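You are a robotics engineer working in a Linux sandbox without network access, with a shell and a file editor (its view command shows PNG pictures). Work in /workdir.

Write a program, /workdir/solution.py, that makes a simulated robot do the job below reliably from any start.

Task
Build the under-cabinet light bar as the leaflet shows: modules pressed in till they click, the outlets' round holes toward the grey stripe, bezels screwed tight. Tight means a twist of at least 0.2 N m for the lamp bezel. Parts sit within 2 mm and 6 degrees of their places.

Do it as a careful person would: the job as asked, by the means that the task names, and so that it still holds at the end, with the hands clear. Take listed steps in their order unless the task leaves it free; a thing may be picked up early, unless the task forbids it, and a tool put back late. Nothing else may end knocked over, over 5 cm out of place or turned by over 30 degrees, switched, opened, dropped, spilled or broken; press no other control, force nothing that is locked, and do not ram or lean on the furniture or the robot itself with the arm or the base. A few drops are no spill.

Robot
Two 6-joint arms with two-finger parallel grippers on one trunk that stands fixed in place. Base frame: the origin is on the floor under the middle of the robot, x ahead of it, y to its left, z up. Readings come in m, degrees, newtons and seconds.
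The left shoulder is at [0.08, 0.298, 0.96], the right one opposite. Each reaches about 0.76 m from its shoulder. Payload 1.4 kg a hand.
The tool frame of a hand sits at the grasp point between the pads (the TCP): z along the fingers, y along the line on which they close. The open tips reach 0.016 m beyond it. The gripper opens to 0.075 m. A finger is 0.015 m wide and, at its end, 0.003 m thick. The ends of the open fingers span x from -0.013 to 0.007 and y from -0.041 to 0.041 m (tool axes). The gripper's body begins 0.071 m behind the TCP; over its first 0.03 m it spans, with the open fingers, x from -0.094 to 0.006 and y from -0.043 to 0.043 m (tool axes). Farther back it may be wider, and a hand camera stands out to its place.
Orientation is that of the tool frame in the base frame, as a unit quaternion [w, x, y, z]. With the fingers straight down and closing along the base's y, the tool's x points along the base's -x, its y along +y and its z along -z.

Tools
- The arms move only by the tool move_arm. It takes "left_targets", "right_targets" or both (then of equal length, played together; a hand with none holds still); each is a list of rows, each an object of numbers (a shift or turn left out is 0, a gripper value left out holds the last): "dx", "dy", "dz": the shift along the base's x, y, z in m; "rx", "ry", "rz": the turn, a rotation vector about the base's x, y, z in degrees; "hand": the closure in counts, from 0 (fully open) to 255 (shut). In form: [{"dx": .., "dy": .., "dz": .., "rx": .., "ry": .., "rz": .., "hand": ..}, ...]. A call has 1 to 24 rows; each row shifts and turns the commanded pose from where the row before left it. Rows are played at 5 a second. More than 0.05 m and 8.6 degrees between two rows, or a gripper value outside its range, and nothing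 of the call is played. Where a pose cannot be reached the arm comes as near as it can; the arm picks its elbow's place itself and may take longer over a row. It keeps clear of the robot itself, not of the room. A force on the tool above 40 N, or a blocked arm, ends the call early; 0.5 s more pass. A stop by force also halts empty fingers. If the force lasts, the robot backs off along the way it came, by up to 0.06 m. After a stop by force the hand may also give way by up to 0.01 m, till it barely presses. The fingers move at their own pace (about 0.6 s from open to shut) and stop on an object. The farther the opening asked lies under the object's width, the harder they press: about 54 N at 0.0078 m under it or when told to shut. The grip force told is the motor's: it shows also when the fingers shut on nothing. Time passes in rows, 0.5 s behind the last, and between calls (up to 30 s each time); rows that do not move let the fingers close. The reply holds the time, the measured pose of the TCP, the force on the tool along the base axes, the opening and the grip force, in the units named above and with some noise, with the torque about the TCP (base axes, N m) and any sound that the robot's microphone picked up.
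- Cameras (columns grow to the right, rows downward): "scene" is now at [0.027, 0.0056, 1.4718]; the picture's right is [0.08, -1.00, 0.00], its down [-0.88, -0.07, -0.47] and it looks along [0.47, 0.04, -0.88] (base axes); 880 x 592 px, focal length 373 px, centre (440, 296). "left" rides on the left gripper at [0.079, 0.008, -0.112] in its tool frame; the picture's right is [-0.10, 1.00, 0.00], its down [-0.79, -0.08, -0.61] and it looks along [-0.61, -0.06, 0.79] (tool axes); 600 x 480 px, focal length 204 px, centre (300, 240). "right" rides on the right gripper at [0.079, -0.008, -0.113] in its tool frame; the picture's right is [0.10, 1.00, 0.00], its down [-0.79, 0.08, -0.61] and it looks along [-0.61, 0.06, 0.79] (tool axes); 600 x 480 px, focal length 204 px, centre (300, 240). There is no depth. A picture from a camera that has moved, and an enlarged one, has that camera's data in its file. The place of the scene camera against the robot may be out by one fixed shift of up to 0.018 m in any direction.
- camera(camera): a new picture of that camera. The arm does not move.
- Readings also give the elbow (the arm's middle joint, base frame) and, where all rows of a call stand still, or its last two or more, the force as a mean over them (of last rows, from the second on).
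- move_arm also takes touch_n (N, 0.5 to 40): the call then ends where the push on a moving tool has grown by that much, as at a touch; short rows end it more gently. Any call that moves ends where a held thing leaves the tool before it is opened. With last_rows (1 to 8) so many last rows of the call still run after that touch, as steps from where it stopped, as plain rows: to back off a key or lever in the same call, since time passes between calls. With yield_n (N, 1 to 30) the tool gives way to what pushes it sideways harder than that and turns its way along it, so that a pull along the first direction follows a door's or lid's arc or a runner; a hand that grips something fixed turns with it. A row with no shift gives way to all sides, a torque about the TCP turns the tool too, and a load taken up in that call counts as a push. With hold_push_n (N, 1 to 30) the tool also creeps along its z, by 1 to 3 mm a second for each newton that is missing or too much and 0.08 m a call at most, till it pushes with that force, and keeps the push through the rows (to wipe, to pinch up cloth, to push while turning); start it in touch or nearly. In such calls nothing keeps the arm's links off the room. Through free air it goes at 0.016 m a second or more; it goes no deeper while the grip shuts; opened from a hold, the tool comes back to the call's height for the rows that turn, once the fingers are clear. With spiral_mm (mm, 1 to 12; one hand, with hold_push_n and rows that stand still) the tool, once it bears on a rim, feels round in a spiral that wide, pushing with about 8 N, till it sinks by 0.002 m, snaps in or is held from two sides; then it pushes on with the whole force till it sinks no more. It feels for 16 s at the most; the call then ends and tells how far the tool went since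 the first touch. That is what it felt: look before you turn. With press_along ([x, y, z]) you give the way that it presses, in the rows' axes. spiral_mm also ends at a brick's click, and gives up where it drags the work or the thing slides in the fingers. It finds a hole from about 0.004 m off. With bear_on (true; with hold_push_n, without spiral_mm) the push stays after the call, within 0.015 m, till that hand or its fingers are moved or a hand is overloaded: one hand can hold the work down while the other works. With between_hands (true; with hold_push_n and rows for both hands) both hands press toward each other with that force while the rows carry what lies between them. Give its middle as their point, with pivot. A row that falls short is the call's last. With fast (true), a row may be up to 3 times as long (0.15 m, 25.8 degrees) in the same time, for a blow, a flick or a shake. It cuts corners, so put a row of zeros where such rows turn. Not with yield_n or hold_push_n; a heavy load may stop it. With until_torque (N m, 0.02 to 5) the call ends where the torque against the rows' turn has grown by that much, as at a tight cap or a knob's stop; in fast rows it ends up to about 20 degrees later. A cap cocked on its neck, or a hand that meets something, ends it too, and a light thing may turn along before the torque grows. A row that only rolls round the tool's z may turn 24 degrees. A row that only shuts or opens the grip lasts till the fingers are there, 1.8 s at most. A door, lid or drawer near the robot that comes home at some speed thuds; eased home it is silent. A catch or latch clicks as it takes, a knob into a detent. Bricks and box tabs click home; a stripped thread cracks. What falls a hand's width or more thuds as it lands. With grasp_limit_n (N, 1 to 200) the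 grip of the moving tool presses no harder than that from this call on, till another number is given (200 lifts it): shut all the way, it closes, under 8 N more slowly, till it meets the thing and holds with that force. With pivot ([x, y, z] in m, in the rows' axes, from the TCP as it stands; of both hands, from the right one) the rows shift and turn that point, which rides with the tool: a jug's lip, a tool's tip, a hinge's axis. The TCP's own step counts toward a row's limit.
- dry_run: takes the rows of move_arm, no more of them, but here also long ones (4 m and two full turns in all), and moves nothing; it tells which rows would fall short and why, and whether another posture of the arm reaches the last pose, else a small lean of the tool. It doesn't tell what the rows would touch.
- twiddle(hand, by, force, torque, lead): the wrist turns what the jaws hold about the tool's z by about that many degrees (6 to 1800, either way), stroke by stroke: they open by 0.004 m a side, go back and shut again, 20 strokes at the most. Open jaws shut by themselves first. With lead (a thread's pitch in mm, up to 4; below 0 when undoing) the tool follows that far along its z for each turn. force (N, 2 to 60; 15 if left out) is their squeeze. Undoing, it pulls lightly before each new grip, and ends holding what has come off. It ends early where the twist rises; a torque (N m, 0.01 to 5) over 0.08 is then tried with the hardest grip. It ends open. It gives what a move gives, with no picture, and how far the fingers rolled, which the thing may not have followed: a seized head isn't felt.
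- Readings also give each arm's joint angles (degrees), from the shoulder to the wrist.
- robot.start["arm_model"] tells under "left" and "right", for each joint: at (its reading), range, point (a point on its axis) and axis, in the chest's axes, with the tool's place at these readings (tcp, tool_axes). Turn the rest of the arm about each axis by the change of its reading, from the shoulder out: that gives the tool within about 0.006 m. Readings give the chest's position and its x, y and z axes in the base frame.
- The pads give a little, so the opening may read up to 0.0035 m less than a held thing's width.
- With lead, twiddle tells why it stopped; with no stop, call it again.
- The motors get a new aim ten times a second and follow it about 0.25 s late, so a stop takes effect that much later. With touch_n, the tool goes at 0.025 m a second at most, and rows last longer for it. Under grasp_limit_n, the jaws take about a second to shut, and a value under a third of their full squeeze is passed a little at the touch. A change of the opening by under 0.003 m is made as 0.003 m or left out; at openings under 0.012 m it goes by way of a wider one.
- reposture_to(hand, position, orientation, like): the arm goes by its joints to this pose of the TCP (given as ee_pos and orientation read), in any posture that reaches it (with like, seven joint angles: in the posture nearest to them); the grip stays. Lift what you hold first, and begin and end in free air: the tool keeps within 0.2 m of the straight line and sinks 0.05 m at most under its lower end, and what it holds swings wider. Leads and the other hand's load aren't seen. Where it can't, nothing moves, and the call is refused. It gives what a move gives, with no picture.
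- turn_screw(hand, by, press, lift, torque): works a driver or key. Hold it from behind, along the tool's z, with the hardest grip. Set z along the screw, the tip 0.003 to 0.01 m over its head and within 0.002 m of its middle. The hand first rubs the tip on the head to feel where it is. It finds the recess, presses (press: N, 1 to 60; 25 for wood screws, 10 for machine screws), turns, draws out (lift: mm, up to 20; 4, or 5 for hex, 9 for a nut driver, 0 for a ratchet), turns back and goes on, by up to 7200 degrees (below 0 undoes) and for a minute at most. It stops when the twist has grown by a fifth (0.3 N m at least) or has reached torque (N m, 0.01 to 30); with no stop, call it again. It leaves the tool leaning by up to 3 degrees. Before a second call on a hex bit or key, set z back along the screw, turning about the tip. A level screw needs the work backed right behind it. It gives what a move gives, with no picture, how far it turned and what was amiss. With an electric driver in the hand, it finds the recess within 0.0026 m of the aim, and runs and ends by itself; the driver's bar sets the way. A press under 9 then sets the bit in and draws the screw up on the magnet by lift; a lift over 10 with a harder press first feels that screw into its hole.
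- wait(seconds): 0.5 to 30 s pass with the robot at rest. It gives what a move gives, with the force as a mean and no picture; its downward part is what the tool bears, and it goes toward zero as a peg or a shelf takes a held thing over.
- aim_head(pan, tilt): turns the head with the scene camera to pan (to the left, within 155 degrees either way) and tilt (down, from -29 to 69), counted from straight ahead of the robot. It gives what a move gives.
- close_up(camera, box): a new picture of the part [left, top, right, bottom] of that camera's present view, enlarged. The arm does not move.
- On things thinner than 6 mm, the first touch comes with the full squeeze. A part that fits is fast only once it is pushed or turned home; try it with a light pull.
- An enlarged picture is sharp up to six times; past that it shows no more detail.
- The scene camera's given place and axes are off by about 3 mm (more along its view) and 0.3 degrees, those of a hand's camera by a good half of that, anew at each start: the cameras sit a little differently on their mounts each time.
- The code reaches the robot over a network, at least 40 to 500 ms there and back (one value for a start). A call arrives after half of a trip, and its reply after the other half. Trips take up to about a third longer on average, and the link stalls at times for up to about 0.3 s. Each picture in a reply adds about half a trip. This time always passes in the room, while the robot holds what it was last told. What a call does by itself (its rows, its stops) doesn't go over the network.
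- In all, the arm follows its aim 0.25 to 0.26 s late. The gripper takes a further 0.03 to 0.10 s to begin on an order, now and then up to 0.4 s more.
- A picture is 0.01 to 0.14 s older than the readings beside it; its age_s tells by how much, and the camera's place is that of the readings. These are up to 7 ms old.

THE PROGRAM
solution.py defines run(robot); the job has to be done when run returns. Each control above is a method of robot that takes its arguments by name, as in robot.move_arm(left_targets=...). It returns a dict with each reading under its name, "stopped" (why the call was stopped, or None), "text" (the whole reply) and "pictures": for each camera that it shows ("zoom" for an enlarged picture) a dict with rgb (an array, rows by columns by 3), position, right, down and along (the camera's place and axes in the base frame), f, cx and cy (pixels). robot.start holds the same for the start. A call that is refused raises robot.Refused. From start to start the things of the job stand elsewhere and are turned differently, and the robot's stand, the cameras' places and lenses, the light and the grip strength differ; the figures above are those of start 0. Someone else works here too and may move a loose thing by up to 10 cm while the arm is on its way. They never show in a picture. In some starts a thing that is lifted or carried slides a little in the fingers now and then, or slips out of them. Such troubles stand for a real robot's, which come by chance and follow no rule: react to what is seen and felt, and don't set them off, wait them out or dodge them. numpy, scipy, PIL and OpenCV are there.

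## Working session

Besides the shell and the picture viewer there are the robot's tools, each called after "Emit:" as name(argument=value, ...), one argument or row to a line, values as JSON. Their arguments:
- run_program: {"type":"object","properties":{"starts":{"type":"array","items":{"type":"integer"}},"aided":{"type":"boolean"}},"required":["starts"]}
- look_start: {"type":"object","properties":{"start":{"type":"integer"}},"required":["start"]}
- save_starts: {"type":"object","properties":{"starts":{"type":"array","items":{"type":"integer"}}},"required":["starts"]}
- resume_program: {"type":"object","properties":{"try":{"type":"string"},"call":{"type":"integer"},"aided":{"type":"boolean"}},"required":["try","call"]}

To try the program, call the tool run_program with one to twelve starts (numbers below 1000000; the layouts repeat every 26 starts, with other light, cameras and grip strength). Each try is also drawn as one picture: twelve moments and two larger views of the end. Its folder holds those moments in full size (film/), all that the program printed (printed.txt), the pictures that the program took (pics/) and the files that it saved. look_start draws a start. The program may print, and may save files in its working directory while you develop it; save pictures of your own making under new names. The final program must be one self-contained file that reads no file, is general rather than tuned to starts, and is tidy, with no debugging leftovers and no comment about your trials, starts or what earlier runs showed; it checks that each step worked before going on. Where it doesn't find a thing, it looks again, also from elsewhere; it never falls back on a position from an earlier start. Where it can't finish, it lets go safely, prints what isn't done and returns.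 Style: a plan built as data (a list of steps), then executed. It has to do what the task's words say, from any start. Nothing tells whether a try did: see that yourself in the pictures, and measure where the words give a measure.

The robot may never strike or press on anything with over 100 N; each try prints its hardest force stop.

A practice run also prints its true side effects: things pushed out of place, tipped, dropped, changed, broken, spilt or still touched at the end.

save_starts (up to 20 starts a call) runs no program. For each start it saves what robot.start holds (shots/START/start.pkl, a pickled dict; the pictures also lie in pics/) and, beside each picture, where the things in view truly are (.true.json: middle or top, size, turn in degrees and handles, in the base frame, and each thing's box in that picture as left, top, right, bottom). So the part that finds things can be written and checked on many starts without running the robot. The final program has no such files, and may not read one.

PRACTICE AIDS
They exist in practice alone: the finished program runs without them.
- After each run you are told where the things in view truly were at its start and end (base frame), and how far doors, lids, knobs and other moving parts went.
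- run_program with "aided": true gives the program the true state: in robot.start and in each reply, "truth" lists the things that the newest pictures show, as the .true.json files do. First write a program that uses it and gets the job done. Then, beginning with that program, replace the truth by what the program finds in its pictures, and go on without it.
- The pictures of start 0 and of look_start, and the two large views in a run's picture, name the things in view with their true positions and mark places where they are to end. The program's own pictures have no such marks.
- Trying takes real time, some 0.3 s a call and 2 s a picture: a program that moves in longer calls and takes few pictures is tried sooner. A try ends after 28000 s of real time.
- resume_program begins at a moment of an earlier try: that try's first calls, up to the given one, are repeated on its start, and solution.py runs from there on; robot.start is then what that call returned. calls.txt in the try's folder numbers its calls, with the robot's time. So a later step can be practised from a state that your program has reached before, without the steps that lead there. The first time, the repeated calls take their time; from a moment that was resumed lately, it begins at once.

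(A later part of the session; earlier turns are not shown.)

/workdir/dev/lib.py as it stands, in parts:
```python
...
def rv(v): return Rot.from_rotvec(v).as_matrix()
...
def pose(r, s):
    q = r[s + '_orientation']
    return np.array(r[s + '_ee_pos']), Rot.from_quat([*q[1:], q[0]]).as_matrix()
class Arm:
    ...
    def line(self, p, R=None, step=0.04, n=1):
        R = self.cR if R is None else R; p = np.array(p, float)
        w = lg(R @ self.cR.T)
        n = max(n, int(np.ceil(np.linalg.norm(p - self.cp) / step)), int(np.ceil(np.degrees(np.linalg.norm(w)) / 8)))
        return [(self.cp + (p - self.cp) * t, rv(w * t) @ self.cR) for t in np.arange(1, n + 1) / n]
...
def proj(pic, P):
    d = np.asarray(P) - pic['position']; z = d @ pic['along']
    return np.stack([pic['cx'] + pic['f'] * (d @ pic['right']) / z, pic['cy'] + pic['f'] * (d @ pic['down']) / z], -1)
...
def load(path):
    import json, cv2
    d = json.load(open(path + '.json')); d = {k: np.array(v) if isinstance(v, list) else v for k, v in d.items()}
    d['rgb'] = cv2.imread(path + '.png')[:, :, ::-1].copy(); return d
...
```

Emit:
run_program(
  starts=[0],
)

```text
start 0: the program ran to its end; ended at 49 s after 36 calls; force stops 0; side effects: none; picture: runs/006_start0/film.png
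truly, at the start (base frame, m): reflector middle [0.64, 0.439, 0.746], turned 83.0 degrees; frosted lens middle [0.233, -0.004, 0.746], turned -53.0 degrees; reflector middle [0.545, 0.397, 0.746], turned 177.0 degrees; frosted lens middle [0.401, 0.008, 0.746], turned 61.0 degrees; reflector middle [0.423, -0.074, 0.746], turned 30.0 degrees; frosted lens middle [0.473, -0.243, 0.746], turned -138.0 degrees; end cover middle [0.666, -0.216, 0.755], turned 18.0 degrees; end cover middle [0.319, 0.384, 0.755], turned -103.0 degrees; lamp module middle [0.428, 0.439, 0.75], turned 69.0 degrees; lamp bezel middle [0.645, 0.313, 0.759], turned -62.0 degrees; lamp module middle [0.445, 0.112, 0.75], turned 93.0 degrees; lamp bezel middle [0.359, 0.244, 0.759], turned 144.0 degrees; lamp module middle [0.641, 0.231, 0.75], turned 41.0 degrees; lamp bezel middle [0.645, 0.058, 0.759], turned -21.0 degrees; outlet module middle [0.569, -0.187, 0.756], turned -15.0 degrees; outlet module middle [0.433, -0.147, 0.756], turned -127.0 degrees
truly, at the end (base frame, m): reflector middle [0.64, 0.439, 0.746], turned 83.0 degrees; frosted lens middle [0.233, -0.004, 0.746], turned -53.0 degrees; reflector middle [0.545, 0.397, 0.746], turned 177.0 degrees; frosted lens middle [0.401, 0.008, 0.746], turned 61.0 degrees; reflector middle [0.423, -0.074, 0.746], turned 30.0 degrees; frosted lens middle [0.473, -0.243, 0.746], turned -138.0 degrees; end cover middle [0.666, -0.216, 0.755], turned 18.0 degrees; end cover middle [0.319, 0.384, 0.755], turned -103.0 degrees; lamp module middle [0.428, 0.439, 0.75], turned 69.0 degrees; lamp bezel middle [0.645, 0.313, 0.759], turned -62.0 degrees; lamp module middle [0.445, 0.112, 0.75], turned 93.0 degrees; lamp bezel middle [0.359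, 0.244, 0.759], turned 144.0 degrees; lamp module middle [0.641, 0.231, 0.75], turned 41.0 degrees; lamp bezel middle [0.645, 0.058, 0.759], turned -21.0 degrees; outlet module middle [0.569, -0.187, 0.756], turned -15.0 degrees; outlet module middle [0.433, -0.147, 0.756], turned -127.0 degrees
(array([-41.5658,   8.7932, 120.194 , -23.9614,   3.3171,  90.8898]), np.float64(0.2586538347675449))
side t 12.2 p [0.452  0.0003 0.9998] err mm [ 2.   0.3 -0.2] deg [0.  0.8 0.6] F [2.28, -1.96, 0.93] T [0.05, 0.13, 0.07] gap 0.075 0.1 q [41.6, 8.9, 0.0, 133.1, -36.3, 87.2, -90.3] {}
(array([-26.7939,  11.9122, 116.0631, -22.2231,  17.5652, -85.1344]), np.float64(0.242713317323957))
side2 t 19.8 p [0.4462 0.0013 0.9994] err mm [-3.8  1.3 -0.6] deg [ 0.3 -0.5  0.1] F [-5.4, 1.83, 0.68] T [0.07, -0.06, 0.06] gap 0.075 0.0 q [27.0, 11.1, 0.0, 130.9, -36.4, 72.9, 84.7] {}
(array([-34.3573,   6.5088, 111.2061, -12.4645,  10.2761,   2.7845]), np.float64(0.22442416763273254))
back t 24.6 p [0.4486 0.002  0.9859] err mm [ -1.4   2.  -14.1] deg [ 0.3  1.6 -0.2] F [-0.18, 0.68, -3.92] T [-0.08, 0.0, -0.05] gap 0.075 0.0 q [34.0, 7.6, 0.0, 126.0, -26.9, 79.1, -2.4] {}
a t 30.9 p [0.5151 0.271  0.8437] err mm [-4.9  1.   3.7] deg [0.5 0.4 0.8] F [-7.83, 0.14, -0.47] T [0.04, 0.05, 0.07] gap 0.075 0.1 q [3.7, 46.9, 0.0, 68.8, 54.8, 91.2, 4.3] {}
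b t 33.4 p [0.5248 0.2707 0.8025] err mm [-5.2  0.7  2.5] deg [0.5 0.7 0.6] F [-7.63, 0.12, 0.01] T [0.02, 0.08, 0.09] gap 0.075 0.1 q [3.6, 52.5, 0.0, 68.3, 50.0, 91.2, 4.2] {}
c t 36.4 p [0.5226 0.1799 0.7948] err mm [-7.4  9.9 -5.2] deg [ 2.   2.5 -0.3] F [7.09, -0.34, 0.84] T [-0.05, 0.05, -0.1] gap 0.0748 0.1 q [15.5, 48.6, 0.0, 77.8, 37.2, 96.3, 13.9] {}
d t 39.4 p [0.5305 0.1048 0.8031] err mm [ 0.5 -0.2  3.1] deg [ 0.8 -0.  -0.3] F [5.15, 2.08, 1.66] T [0.11, 0.01, 0.01] gap 0.075 0.1 q [23.0, 44.3, 0.0, 86.7, 19.3, 92.0, 2.0] {}
e t 43.8 p [0.5294 0.33   0.8151] err mm [-0.6  0.   5.1] deg [ 0.4 -0.6  0.4] F [-8.18, -0.22, 0.04] T [0.06, -0.04, 0.04] gap 0.075 0.0 q [1.9, 51.1, 0.0, 68.9, 59.5, 90.4, -87.7] {}
f t 48.5 p [0.5256 0.3291 0.8159] err mm [-4.4 -0.9  5.9] deg [ 0.6  0.4 -0.7] F [-7.85, -0.82, 0.43] T [0.05, 0.07, -0.03] gap 0.075 0.0 q [-3.2, 51.3, 0.0, 67.4, 51.7, 89.9, -4.0] {}
```

```bash
cd /workdir; cat > dev/sheet.py <<'EOF'
import sys, cv2, numpy as np
def sheet(ims, out, cols=2, w=None):
    ims=[cv2.imread(i) if isinstance(i,str) else i for i in ims]
    W=w or max(i.shape[1] for i in ims)
    ims=[cv2.resize(i,(W,int(i.shape[0]*W/i.shape[1])),interpolation=cv2.INTER_AREA) if w else i for i in ims]
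    H=max(i.shape[0] for i in ims)
    rows=(len(ims)+cols-1)//cols
    m=np.zeros((rows*H,cols*W,3),np.uint8)
    for k,i in enumerate(ims): m[k//cols*H:k//cols*H+i.shape[0],k%cols*W:k%cols*W+i.shape[1]]=i
    cv2.imwrite(out,m)
if __name__=='__main__':
    sheet(sys.argv[4:],sys.argv[1],int(sys.argv[2]),int(sys.argv[3]) or None)
EOF
cd runs/006_start0/pics; ls *.png | tr '\n' ' '; z=($(ls *zoom.png)); python3 /workdir/dev/sheet.py /tmp/a.png 2 0 ${z[@]:3:3} ${z[0]}; python3 /workdir/dev/sheet.py /tmp/b.png 3 0 $(ls *left.png | tail -6);  python3 /workdir/dev/sheet.py /tmp/c.png 3 0 ${z[@]:6:6}
```

```text
000_left.png 000_right.png 000_scene.png 003_scene.png 004_zoom.png 005_zoom.png 006_zoom.png 010_scene.png 011_zoom.png 015_scene.png 016_zoom.png 018_scene.png 019_zoom.png 023_left.png 024_zoom.png 026_left.png 027_zoom.png 030_left.png 031_zoom.png 033_left.png 034_zoom.png 037_left.png 038_zoom.png 040_left.png 041_zoom.png 
```

View /tmp/a.png

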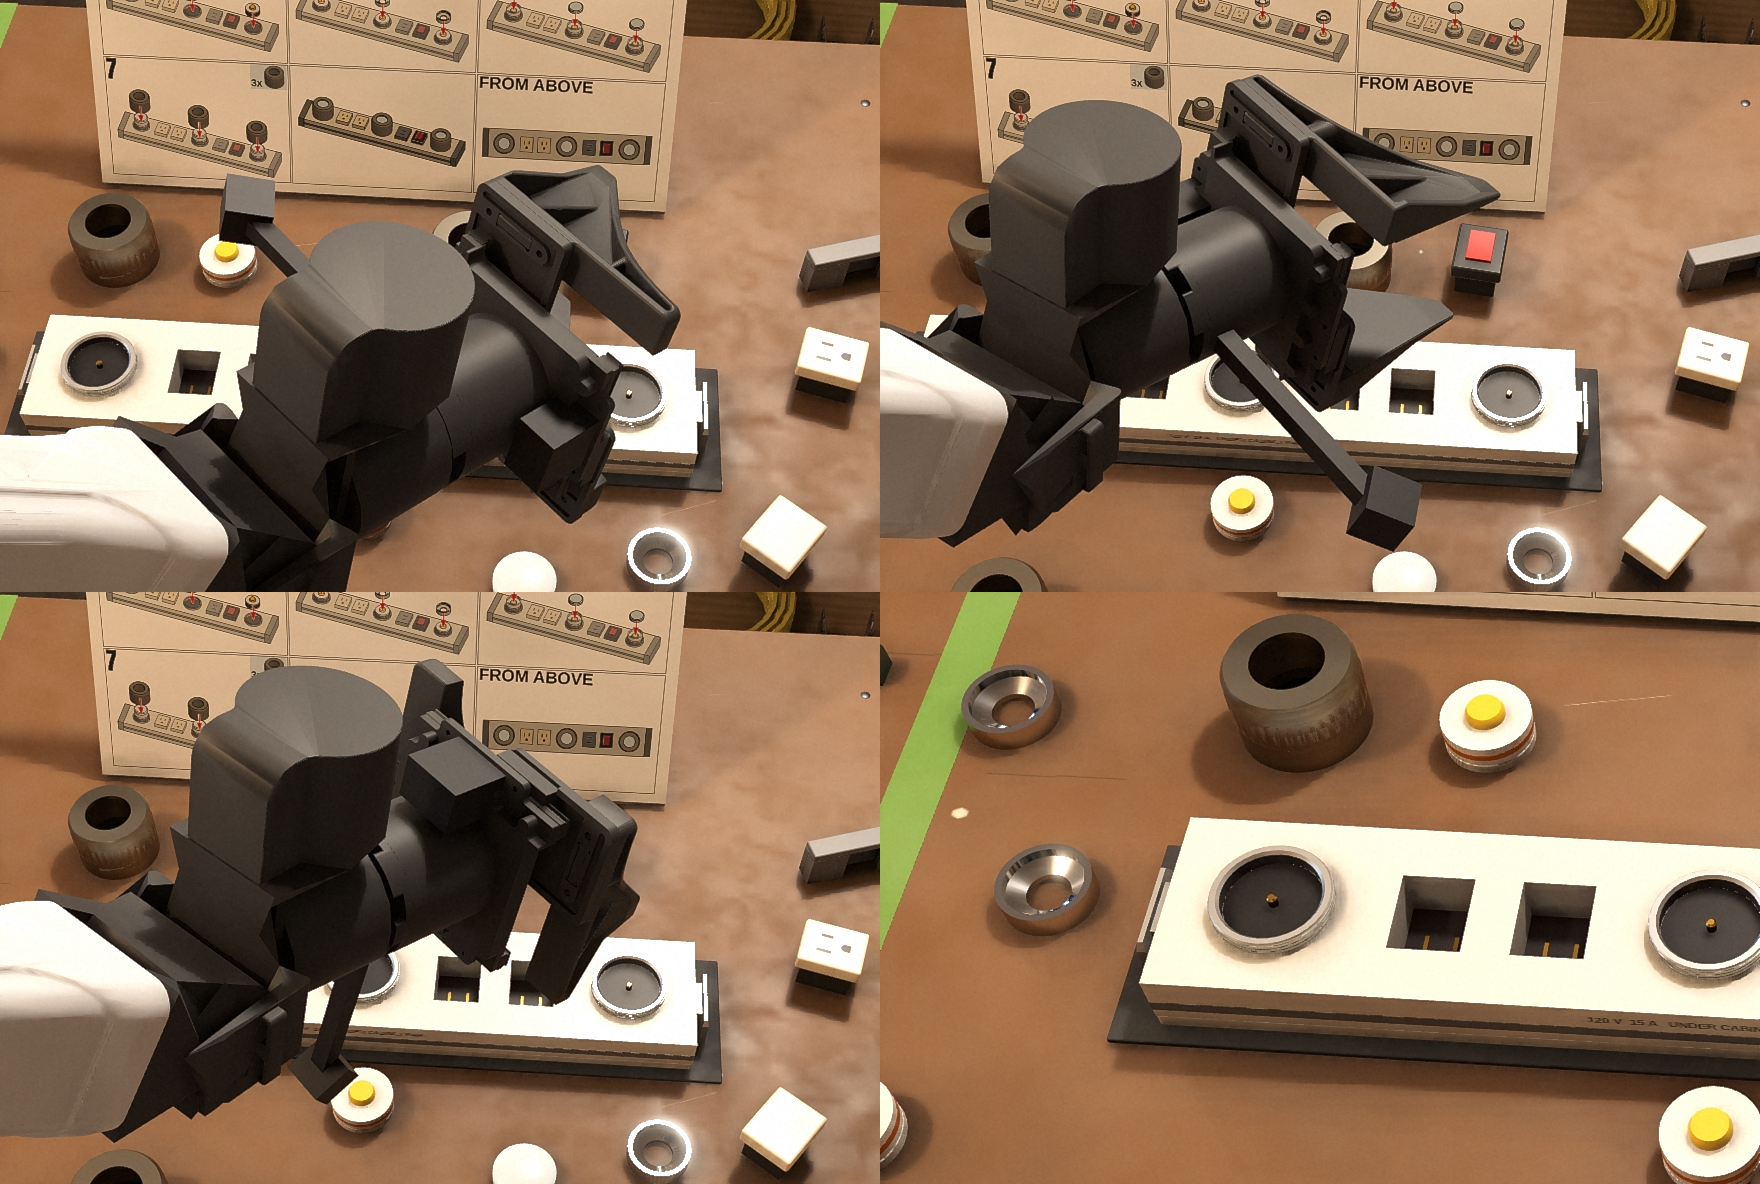

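View /tmp/b.png

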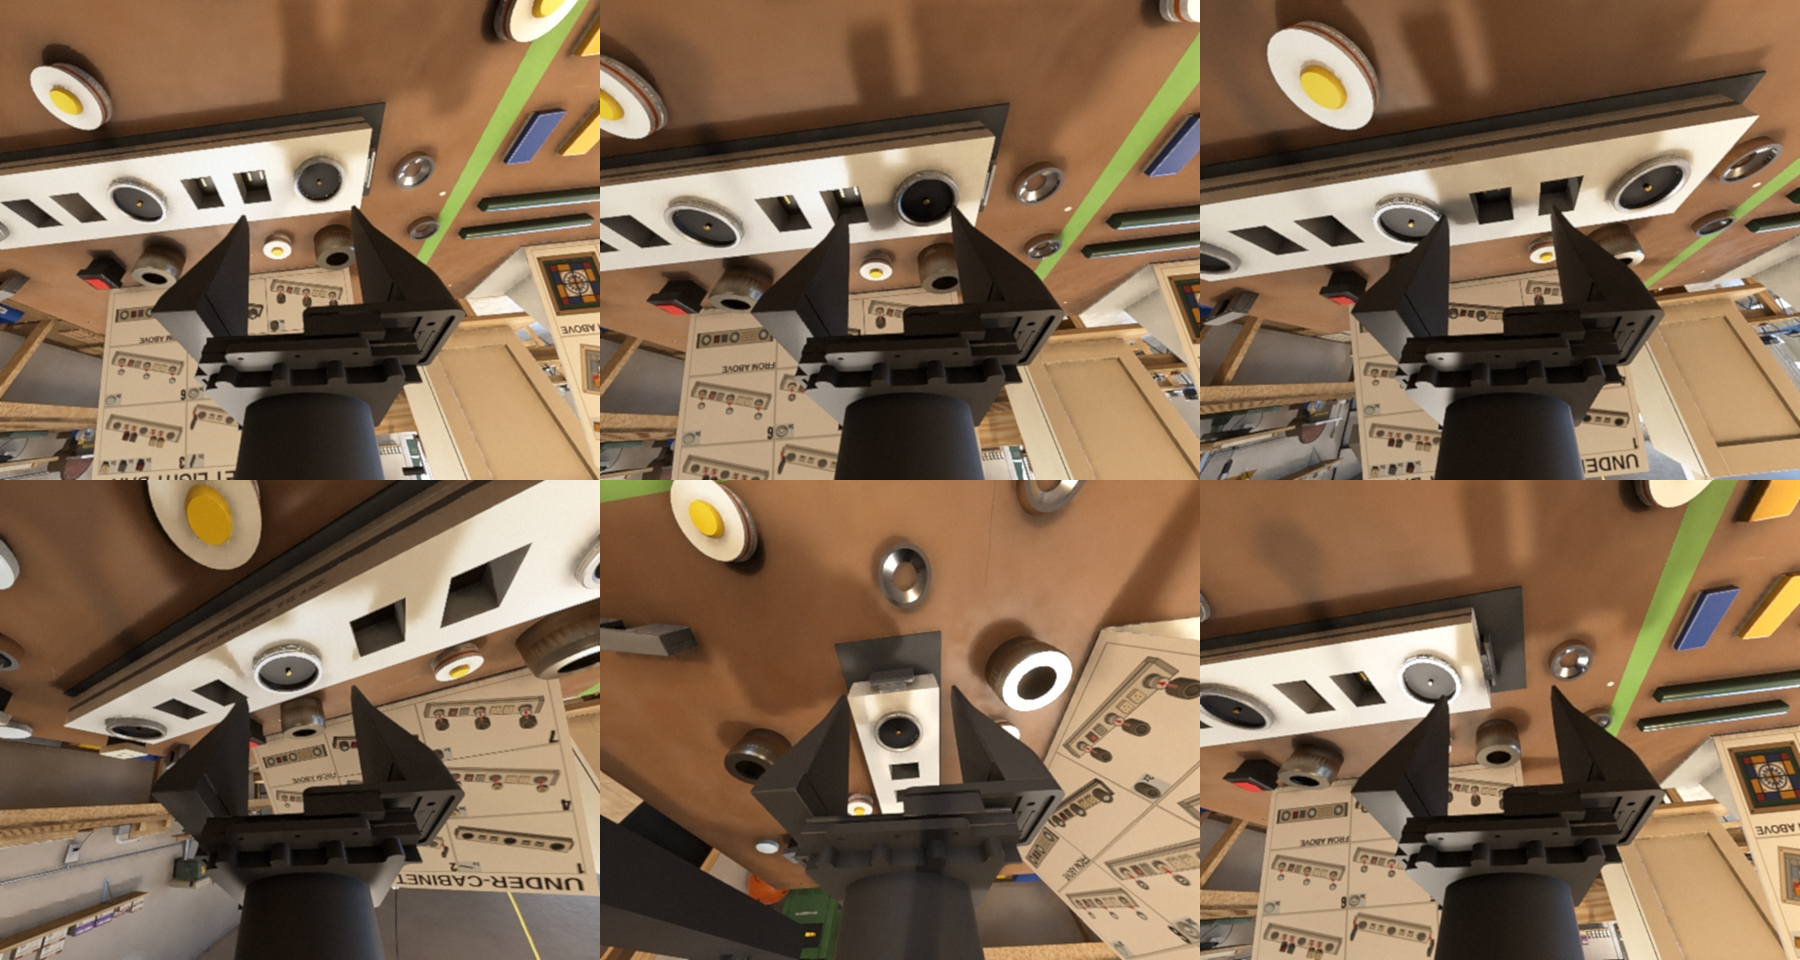

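View /tmp/c.png

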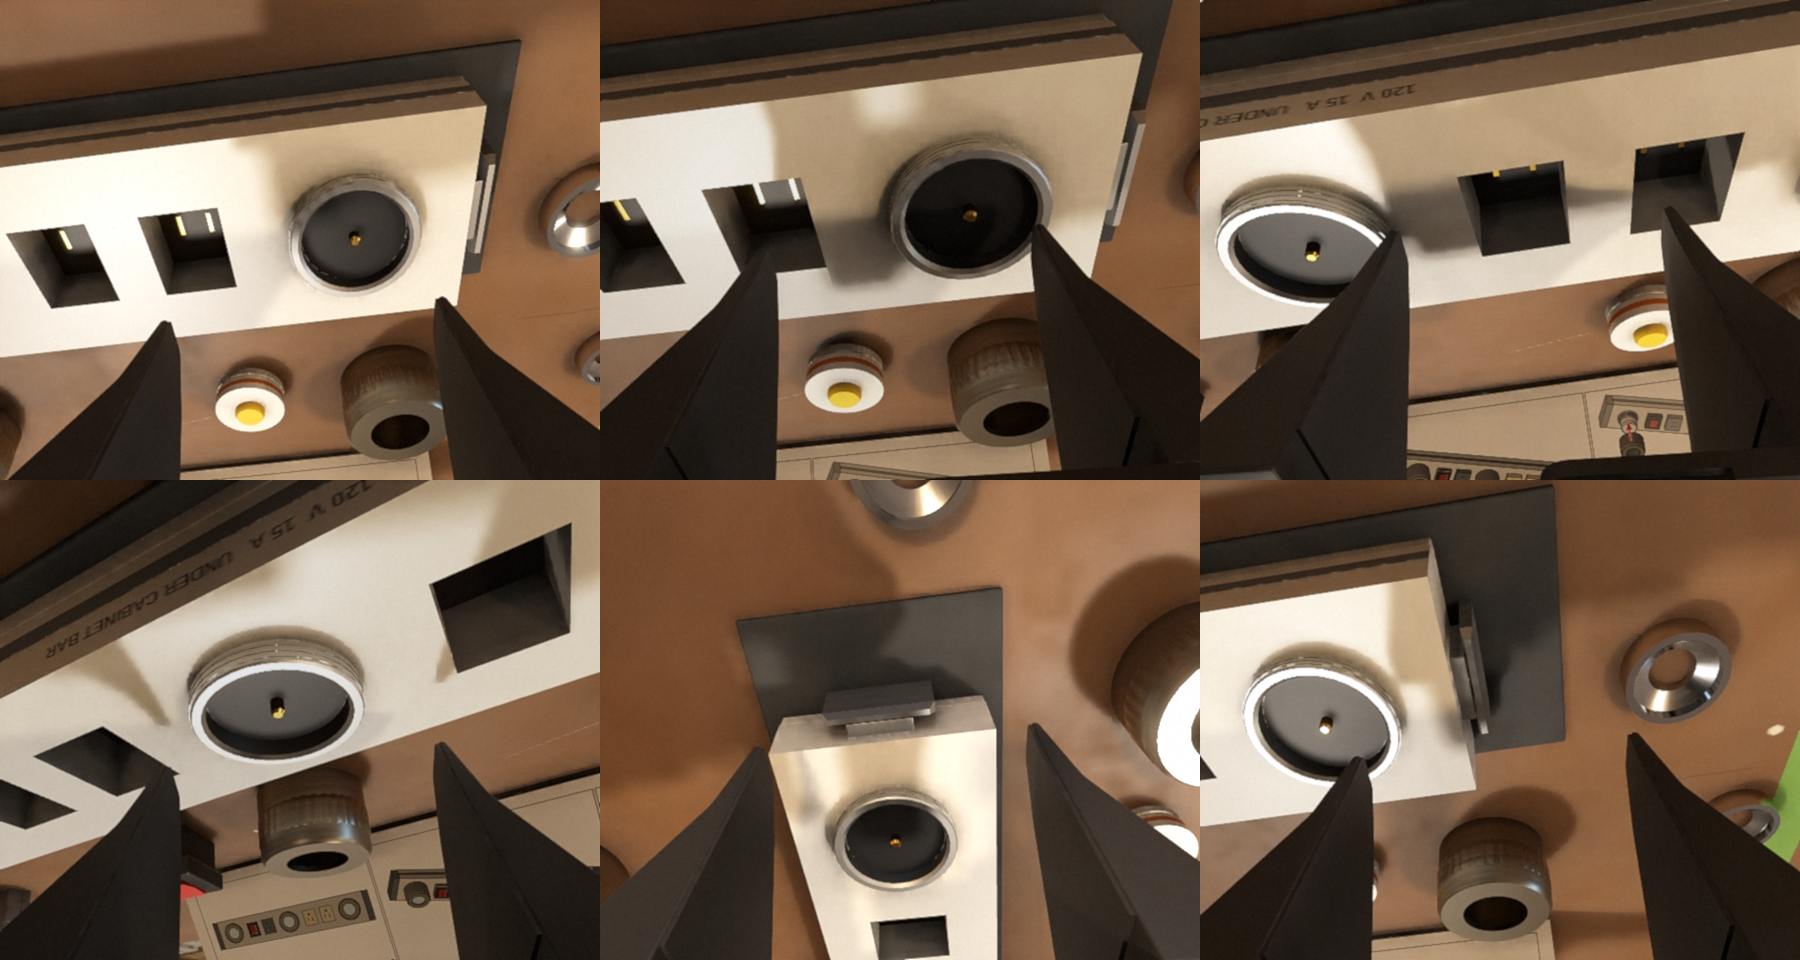

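```bash
cd /workdir; cat >> dev/lib.py <<'EOF'
def rectify(pic, o, ex, ey, w, h, res, grid=None):
    """picture of the plane o + a*ex + b*ey; a to the right, b downward; centred on o"""
    import cv2
    a = (np.arange(w) - w / 2 + 0.5) * res; b = (np.arange(h) - h / 2 + 0.5) * res
    P = np.asarray(o) + a[None, :, None] * np.asarray(ex) + b[:, None, None] * np.asarray(ey)
    uv = (proj(pic, P) - 0.5).astype(np.float32)
    im = cv2.remap(pic['rgb'], uv[..., 0], uv[..., 1], cv2.INTER_CUBIC)
    if grid:
        for k in range(-100, 101):
            x = int(round(w / 2 + k * grid / res)); y = int(round(h / 2 + k * grid / res))
            if 0 <= x < w: cv2.line(im, (x, 0), (x, 8), (0, 255, 255)); cv2.putText(im, str(int(round(k * grid * 1000))), (x - 8, 20), 0, 0.35, (0, 255, 255))
            if 0 <= y < h: cv2.line(im, (0, y), (8, y), (0, 255, 255)); cv2.putText(im, str(int(round(k * grid * 1000))), (10, y + 4), 0, 0.35, (0, 255, 255))
    return im
EOF
cat > /tmp/m.py <<'EOF'
import sys; sys.path.insert(0,'/workdir/dev')
from lib import *
import cv2, pickle
log=pickle.load(open('runs/006_start0/log.pkl','rb'))
ims=[]
for k,y in enumerate((0.27,0.105,-0.06)):
    ims.append(rectify(log[k][2],[0.53,y,0.772],[0,-1,0],[-1,0,0],1500,600,0.0002,0.01))
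cv2.imwrite('/tmp/a.png',np.vstack(ims)[:,:,::-1])
EOF
python3 /tmp/m.py
```

```text
(no output)
```

View /tmp/a.png

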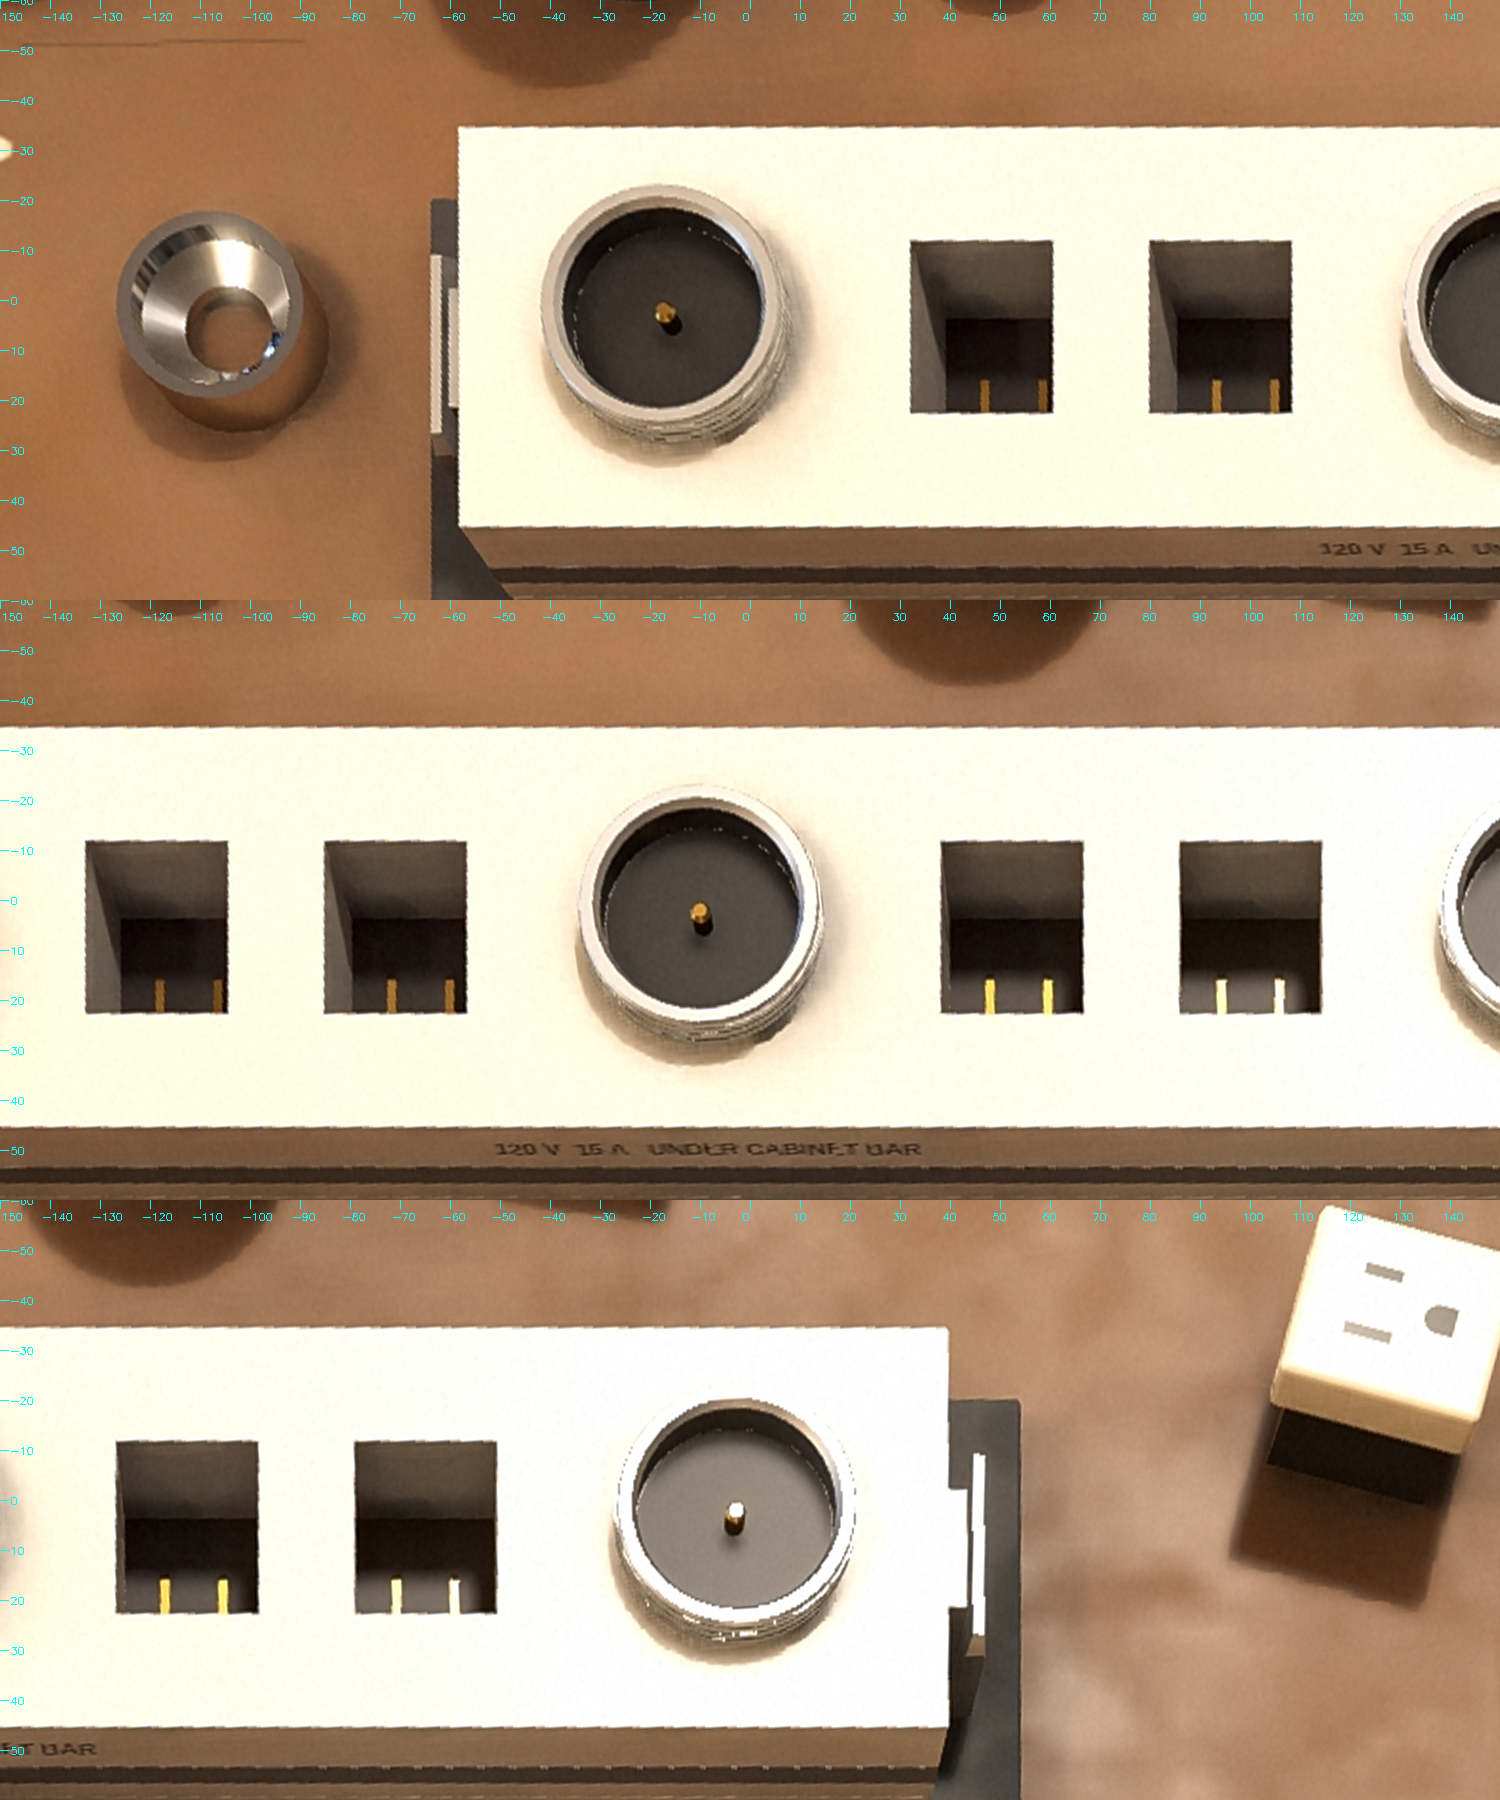

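```bash
cd /workdir; cat > dev/fit0.py <<'EOF'
from lib import *
import cv2
from scipy.ndimage import map_coordinates
def seg(a, b, step=0.002, trim=0.001):
    a, b = np.array(a, float), np.array(b, float); L = np.linalg.norm(b - a); t = (b - a) / L
    s = np.linspace(trim, L - trim, max(2, int(L / step)))
    return a + s[:, None] * t, np.tile(t, (len(s), 1))
def rect(cx, cy, hx, hy, z, step=0.002):
    c = [(cx - hx, cy - hy, z), (cx + hx, cy - hy, z), (cx + hx, cy + hy, z), (cx - hx, cy + hy, z)]
    return cat([seg(c[i], c[(i + 1) % 4], step) for i in range(4)])
def circ(cx, cy, r, z, n=60):
    a = np.arange(n) * 2 * np.pi / n
    return np.c_[cx + r * np.cos(a), cy + r * np.sin(a), np.full(n, z)], np.c_[-np.sin(a), np.cos(a), np.zeros(n)]
def cat(L): return tuple(np.concatenate(x) for x in zip(*L))
def gray(pic, s=0.7): return cv2.GaussianBlur(pic['rgb'].astype(np.float32).mean(2), (0, 0), s)
FMASK = None
def finger_mask(pic, base):
    """open fingers of the left camera, from the dark blob"""
    poly = np.array([[245, 210], [150, 310], [200, 380], [235, 480], [385, 480], [465, 315], [352, 202], [352, 305], [300, 305], [300, 332], [252, 332]], float)
    if base == 'right': poly = np.array([[247, 203], [135, 315], [215, 480], [365, 480], [445, 320], [357, 212], [352, 330]], float)
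    poly = (poly - [300, 240]) * pic['f'] / 204.1 + [pic['cx'], pic['cy']]
    m = np.zeros(pic['rgb'].shape[:2], np.uint8); cv2.fillPoly(m, [poly.round().astype(np.int32)], 1)
    k = int(4 * pic['f'] / 204) * 2 + 1
    return cv2.dilate(m, np.ones((k, k), np.uint8))
def measure(pic, G, P, T, pol, rng, mask=None, thr=3.0):
    uv = proj(pic, P); t = proj(pic, P + 1e-4 * T) - uv; t /= np.linalg.norm(t, axis=1)[:, None] + 1e-12
    n = np.c_[t[:, 1], -t[:, 0]]
    h, w = G.shape; z = (P - pic['position']) @ pic['along']
    ok = (z > 0.02) & (uv[:, 0] > 4) & (uv[:, 0] < w - 4) & (uv[:, 1] > 4) & (uv[:, 1] < h - 4)
    if mask is not None: ok[ok] = mask[uv[ok, 1].astype(int), uv[ok, 0].astype(int)] == 0
    s = np.arange(-rng - 1, rng + 1.01, 0.5)
    Q = uv[:, None] + s[None, :, None] * n[:, None] - 0.5
    prof = sum(map_coordinates(G, [(Q + k * t[:, None])[..., 1], (Q + k * t[:, None])[..., 0]], order=1, mode='nearest') for k in (-1, 0, 1)) / 3
    g = prof[:, 2:] - prof[:, :-2]; s = s[1:-1]
    g = np.where(pol[:, None] == 0, np.abs(g), g * pol[:, None])
    sc = g * np.exp(-0.5 * (s / (rng * 0.8)) ** 2)
    pk = (g[:, 1:-1] >= g[:, :-2]) & (g[:, 1:-1] >= g[:, 2:])
    k = np.argmax(np.where(pk, sc[:, 1:-1], -1), 1) + 1; i = np.arange(len(k))
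    a, b, c = g[i, k - 1], g[i, k], g[i, k + 1]
    off = s[k] + 0.5 * np.clip(0.5 * (a - c) / np.minimum(a - 2 * b + c, -1e-6), -1, 1)
    return ok & (b > thr) & pk[i, k - 1], uv + off[:, None] * n, n, ok
def moved(pic, x):
    R = rv(x[3:6]); q = dict(pic); q['position'] = pic['position'] + x[:3]
    for k in ('right', 'down', 'along'): q[k] = R @ pic[k]
    return q
def housing(d=None):
    D = dict(L=0.215, W=0.04, p1=0.062, p2=0.110, px=0.0172, py=0.0143, s=0.172, ri=0.020, hc=0.006); D.update(d or {})
    E = [rect(0, 0, D['W'], D['L'], 0, 0.004)]; pol = [np.full(len(E[-1][0]), 1)]
    for y in (D['p1'], D['p2'], -D['p1'], -D['p2']):
        E.append(rect(0, y, D['px'], D['py'], 0, 0.00203)); pol.append(np.full(len(E[-1][0]), -1))
    for y in (D['s'], 0, -D['s']):
        E.append(circ(0, y, D['ri'], D['hc'], 48)); pol.append(np.full(48, -1))
    return cat(E) + (np.concatenate(pol),)
def draw(pic, P, ok=None, im=None, col=(255, 0, 255), up=1):
    if im is None: im = cv2.resize(pic['rgb'], None, fx=up, fy=up, interpolation=cv2.INTER_CUBIC)
    uv = proj(pic, P) * up - 0.5
    for k, (u, v) in enumerate(uv):
        if abs(u) < 5000 and abs(v) < 5000: cv2.circle(im, (int(u * 16), int(v * 16)), 16, col if ok is None or ok[k] else (0, 255, 255), -1, cv2.LINE_AA, 4)
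    return im
def fit_cam(pics, masks, P, T, pol, x=None, rngs=(25, 15, 10, 6, 4, 3, 2, 2)):
    from scipy.optimize import least_squares
    x = np.zeros(6) if x is None else x; Gs = [gray(p) for p in pics]
    for rng in rngs:
        use = range(len(pics)) if rng <= 4 else [0]
        M = [measure(moved(pics[i], x), Gs[i], P, T, pol, rng * (1 if i == 0 else 1.5), masks[i], 8) for i in use]
        def res(x): return np.concatenate([((proj(moved(pics[i], x), P[m[0]]) - m[1][m[0]]) * m[2][m[0]]).sum(1) for i, m in zip(use, M)] + [x[:3] / 0.01, x[3:] / 0.05])
        x = least_squares(res, x, loss='cauchy', f_scale=max(0.3, rng / 6), x_scale=[1e-3] * 3 + [1e-2] * 3).x
    return x, M, res(x)[:-6]
EOF
cat > /tmp/m.py <<'EOF'
import sys; sys.path.insert(0,'/workdir/dev')
from fit0 import *
import pickle
from sheet import sheet
log=pickle.load(open('runs/006_start0/log.pkl','rb'))
H=np.array([0.525,0.111,0.772])
P,T,pol=housing(); P=P+H; pol=-pol
ims=[]
for k in range(6,18,2):
    pics=[log[k][2],log[k+1][2]]; r=log[k][1]
    x,M,res=fit_cam(pics,[finger_mask(p,'left') for p in pics],P,T,pol)
    p,R=pose(r,'left'); dp=pics[0]['position']+x[:3]+rv(x[3:])@(p-pics[0]['position'])-p
    print(log[k][0],'tcp shift',dp*1000,'rot',np.degrees(x[3:]),'in tool',np.degrees(R.T@x[3:]),len(res),np.median(abs(res)),r['left_joint angles'])
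    ims.append(draw(moved(pics[0],x),P[M[0][3]],M[0][0][M[0][3]])[:,:,::-1])
sheet(ims,'/tmp/a.png',3)
EOF
python3 /tmp/m.py
```

```text
a tcp shift [  5.1676  26.578  -19.2145] rot [ -6.9835 -19.1933  -5.5175] in tool [  8.0603 -19.1356   4.0563] 233 0.3364021002875109 [3.7, 46.9, 0.0, 68.8, 54.8, 91.2, 4.3]
b tcp shift [ 21.9384   1.6422 -18.226 ] rot [ -2.7958 -17.8379  -3.5161] in tool [  3.49   -17.8382   2.8266] 163 0.22847443469423293 [3.6, 52.5, 0.0, 68.3, 50.0, 91.2, 4.2]
c tcp shift [ 20.7842  16.7141 -12.0531] rot [-8.3614 -3.2782 -6.9653] in tool [10.0099 -3.5789  4.021 ] 208 0.32930434358206095 [15.5, 48.6, 0.0, 77.8, 37.2, 96.3, 13.9]
d tcp shift [-24.43   -12.9774   4.7373] rot [ 1.8912  1.1078 -0.7526] in tool [-0.8211  1.6851  1.3624] 193 0.30965714142141076 [23.0, 44.3, 0.0, 86.7, 19.3, 92.0, 2.0]
e tcp shift [ 15.3544  33.3156 -21.3633] rot [-17.2531  -3.8102   4.706 ] in tool [ -3.6544 -17.232   -4.903 ] 144 0.27320325721617456 [1.9, 51.1, 0.0, 68.9, 59.5, 90.4, -87.7]
f tcp shift [-3.1748  3.906  12.392 ] rot [  0.9863 -11.4006  -1.4044] in tool [ -0.9058 -11.4016   1.4495] 162 0.2488974876181852 [-3.2, 51.3, 0.0, 67.4, 51.7, 89.9, -4.0]
```

View /tmp/a.png

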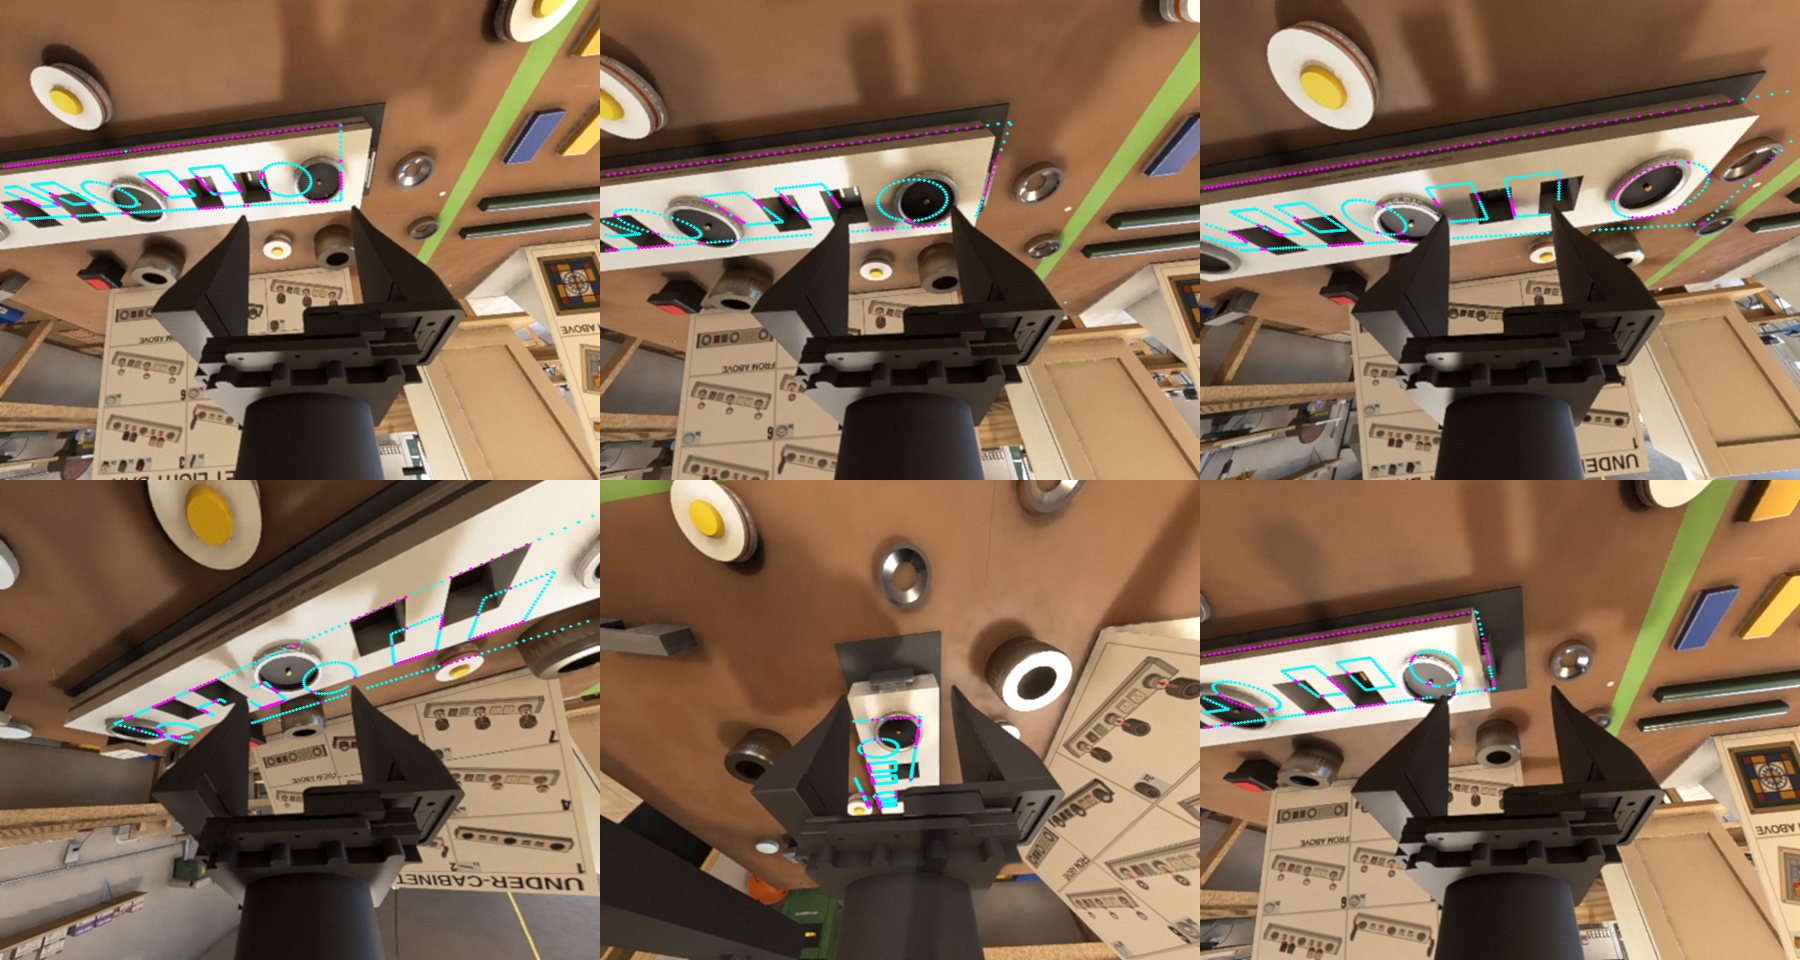

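```bash
cd /workdir; sed -i 's/; pol=-pol//' /tmp/m.py; python3 /tmp/m.py
```

```text
a tcp shift [ 2.3152 -9.0765 -0.0729] rot [ 1.7049 -0.2343 -1.1102] in tool [-1.4916 -0.2693  1.3773] 782 0.26741357947124667 [3.7, 46.9, 0.0, 68.8, 54.8, 91.2, 4.3]
b tcp shift [ 1.9643 -9.8418 -0.3788] rot [ 1.8016 -0.3226 -1.13  ] in tool [-1.5924 -0.3523  1.4023] 608 0.23678948138335512 [3.6, 52.5, 0.0, 68.3, 50.0, 91.2, 4.2]
c tcp shift [ 2.6325 -4.6463 -0.2659] rot [ 2.0299 -0.5296 -0.8393] in tool [-1.6929 -0.5454  1.3935] 719 0.26259110896129323 [15.5, 48.6, 0.0, 77.8, 37.2, 96.3, 13.9]
d tcp shift [2.1624 8.1939 0.4452] rot [ 2.0965 -0.9157 -0.5122] in tool [-1.729  -0.1381  1.5772] 747 0.2838455474447607 [23.0, 44.3, 0.0, 86.7, 19.3, 92.0, 2.0]
e tcp shift [1.4743 4.0553 0.4675] rot [ 1.3592 -1.2448 -1.3466] in tool [-1.2638  1.337   1.351 ] 377 0.3080358300664343 [1.9, 51.1, 0.0, 68.9, 59.5, 90.4, -87.7]
f tcp shift [2.1675 7.9356 0.1611] rot [ 1.7692  0.0474 -1.1849] in tool [-1.545   0.0574  1.4649] 435 0.28546573065213954 [-3.2, 51.3, 0.0, 67.4, 51.7, 89.9, -4.0]
```

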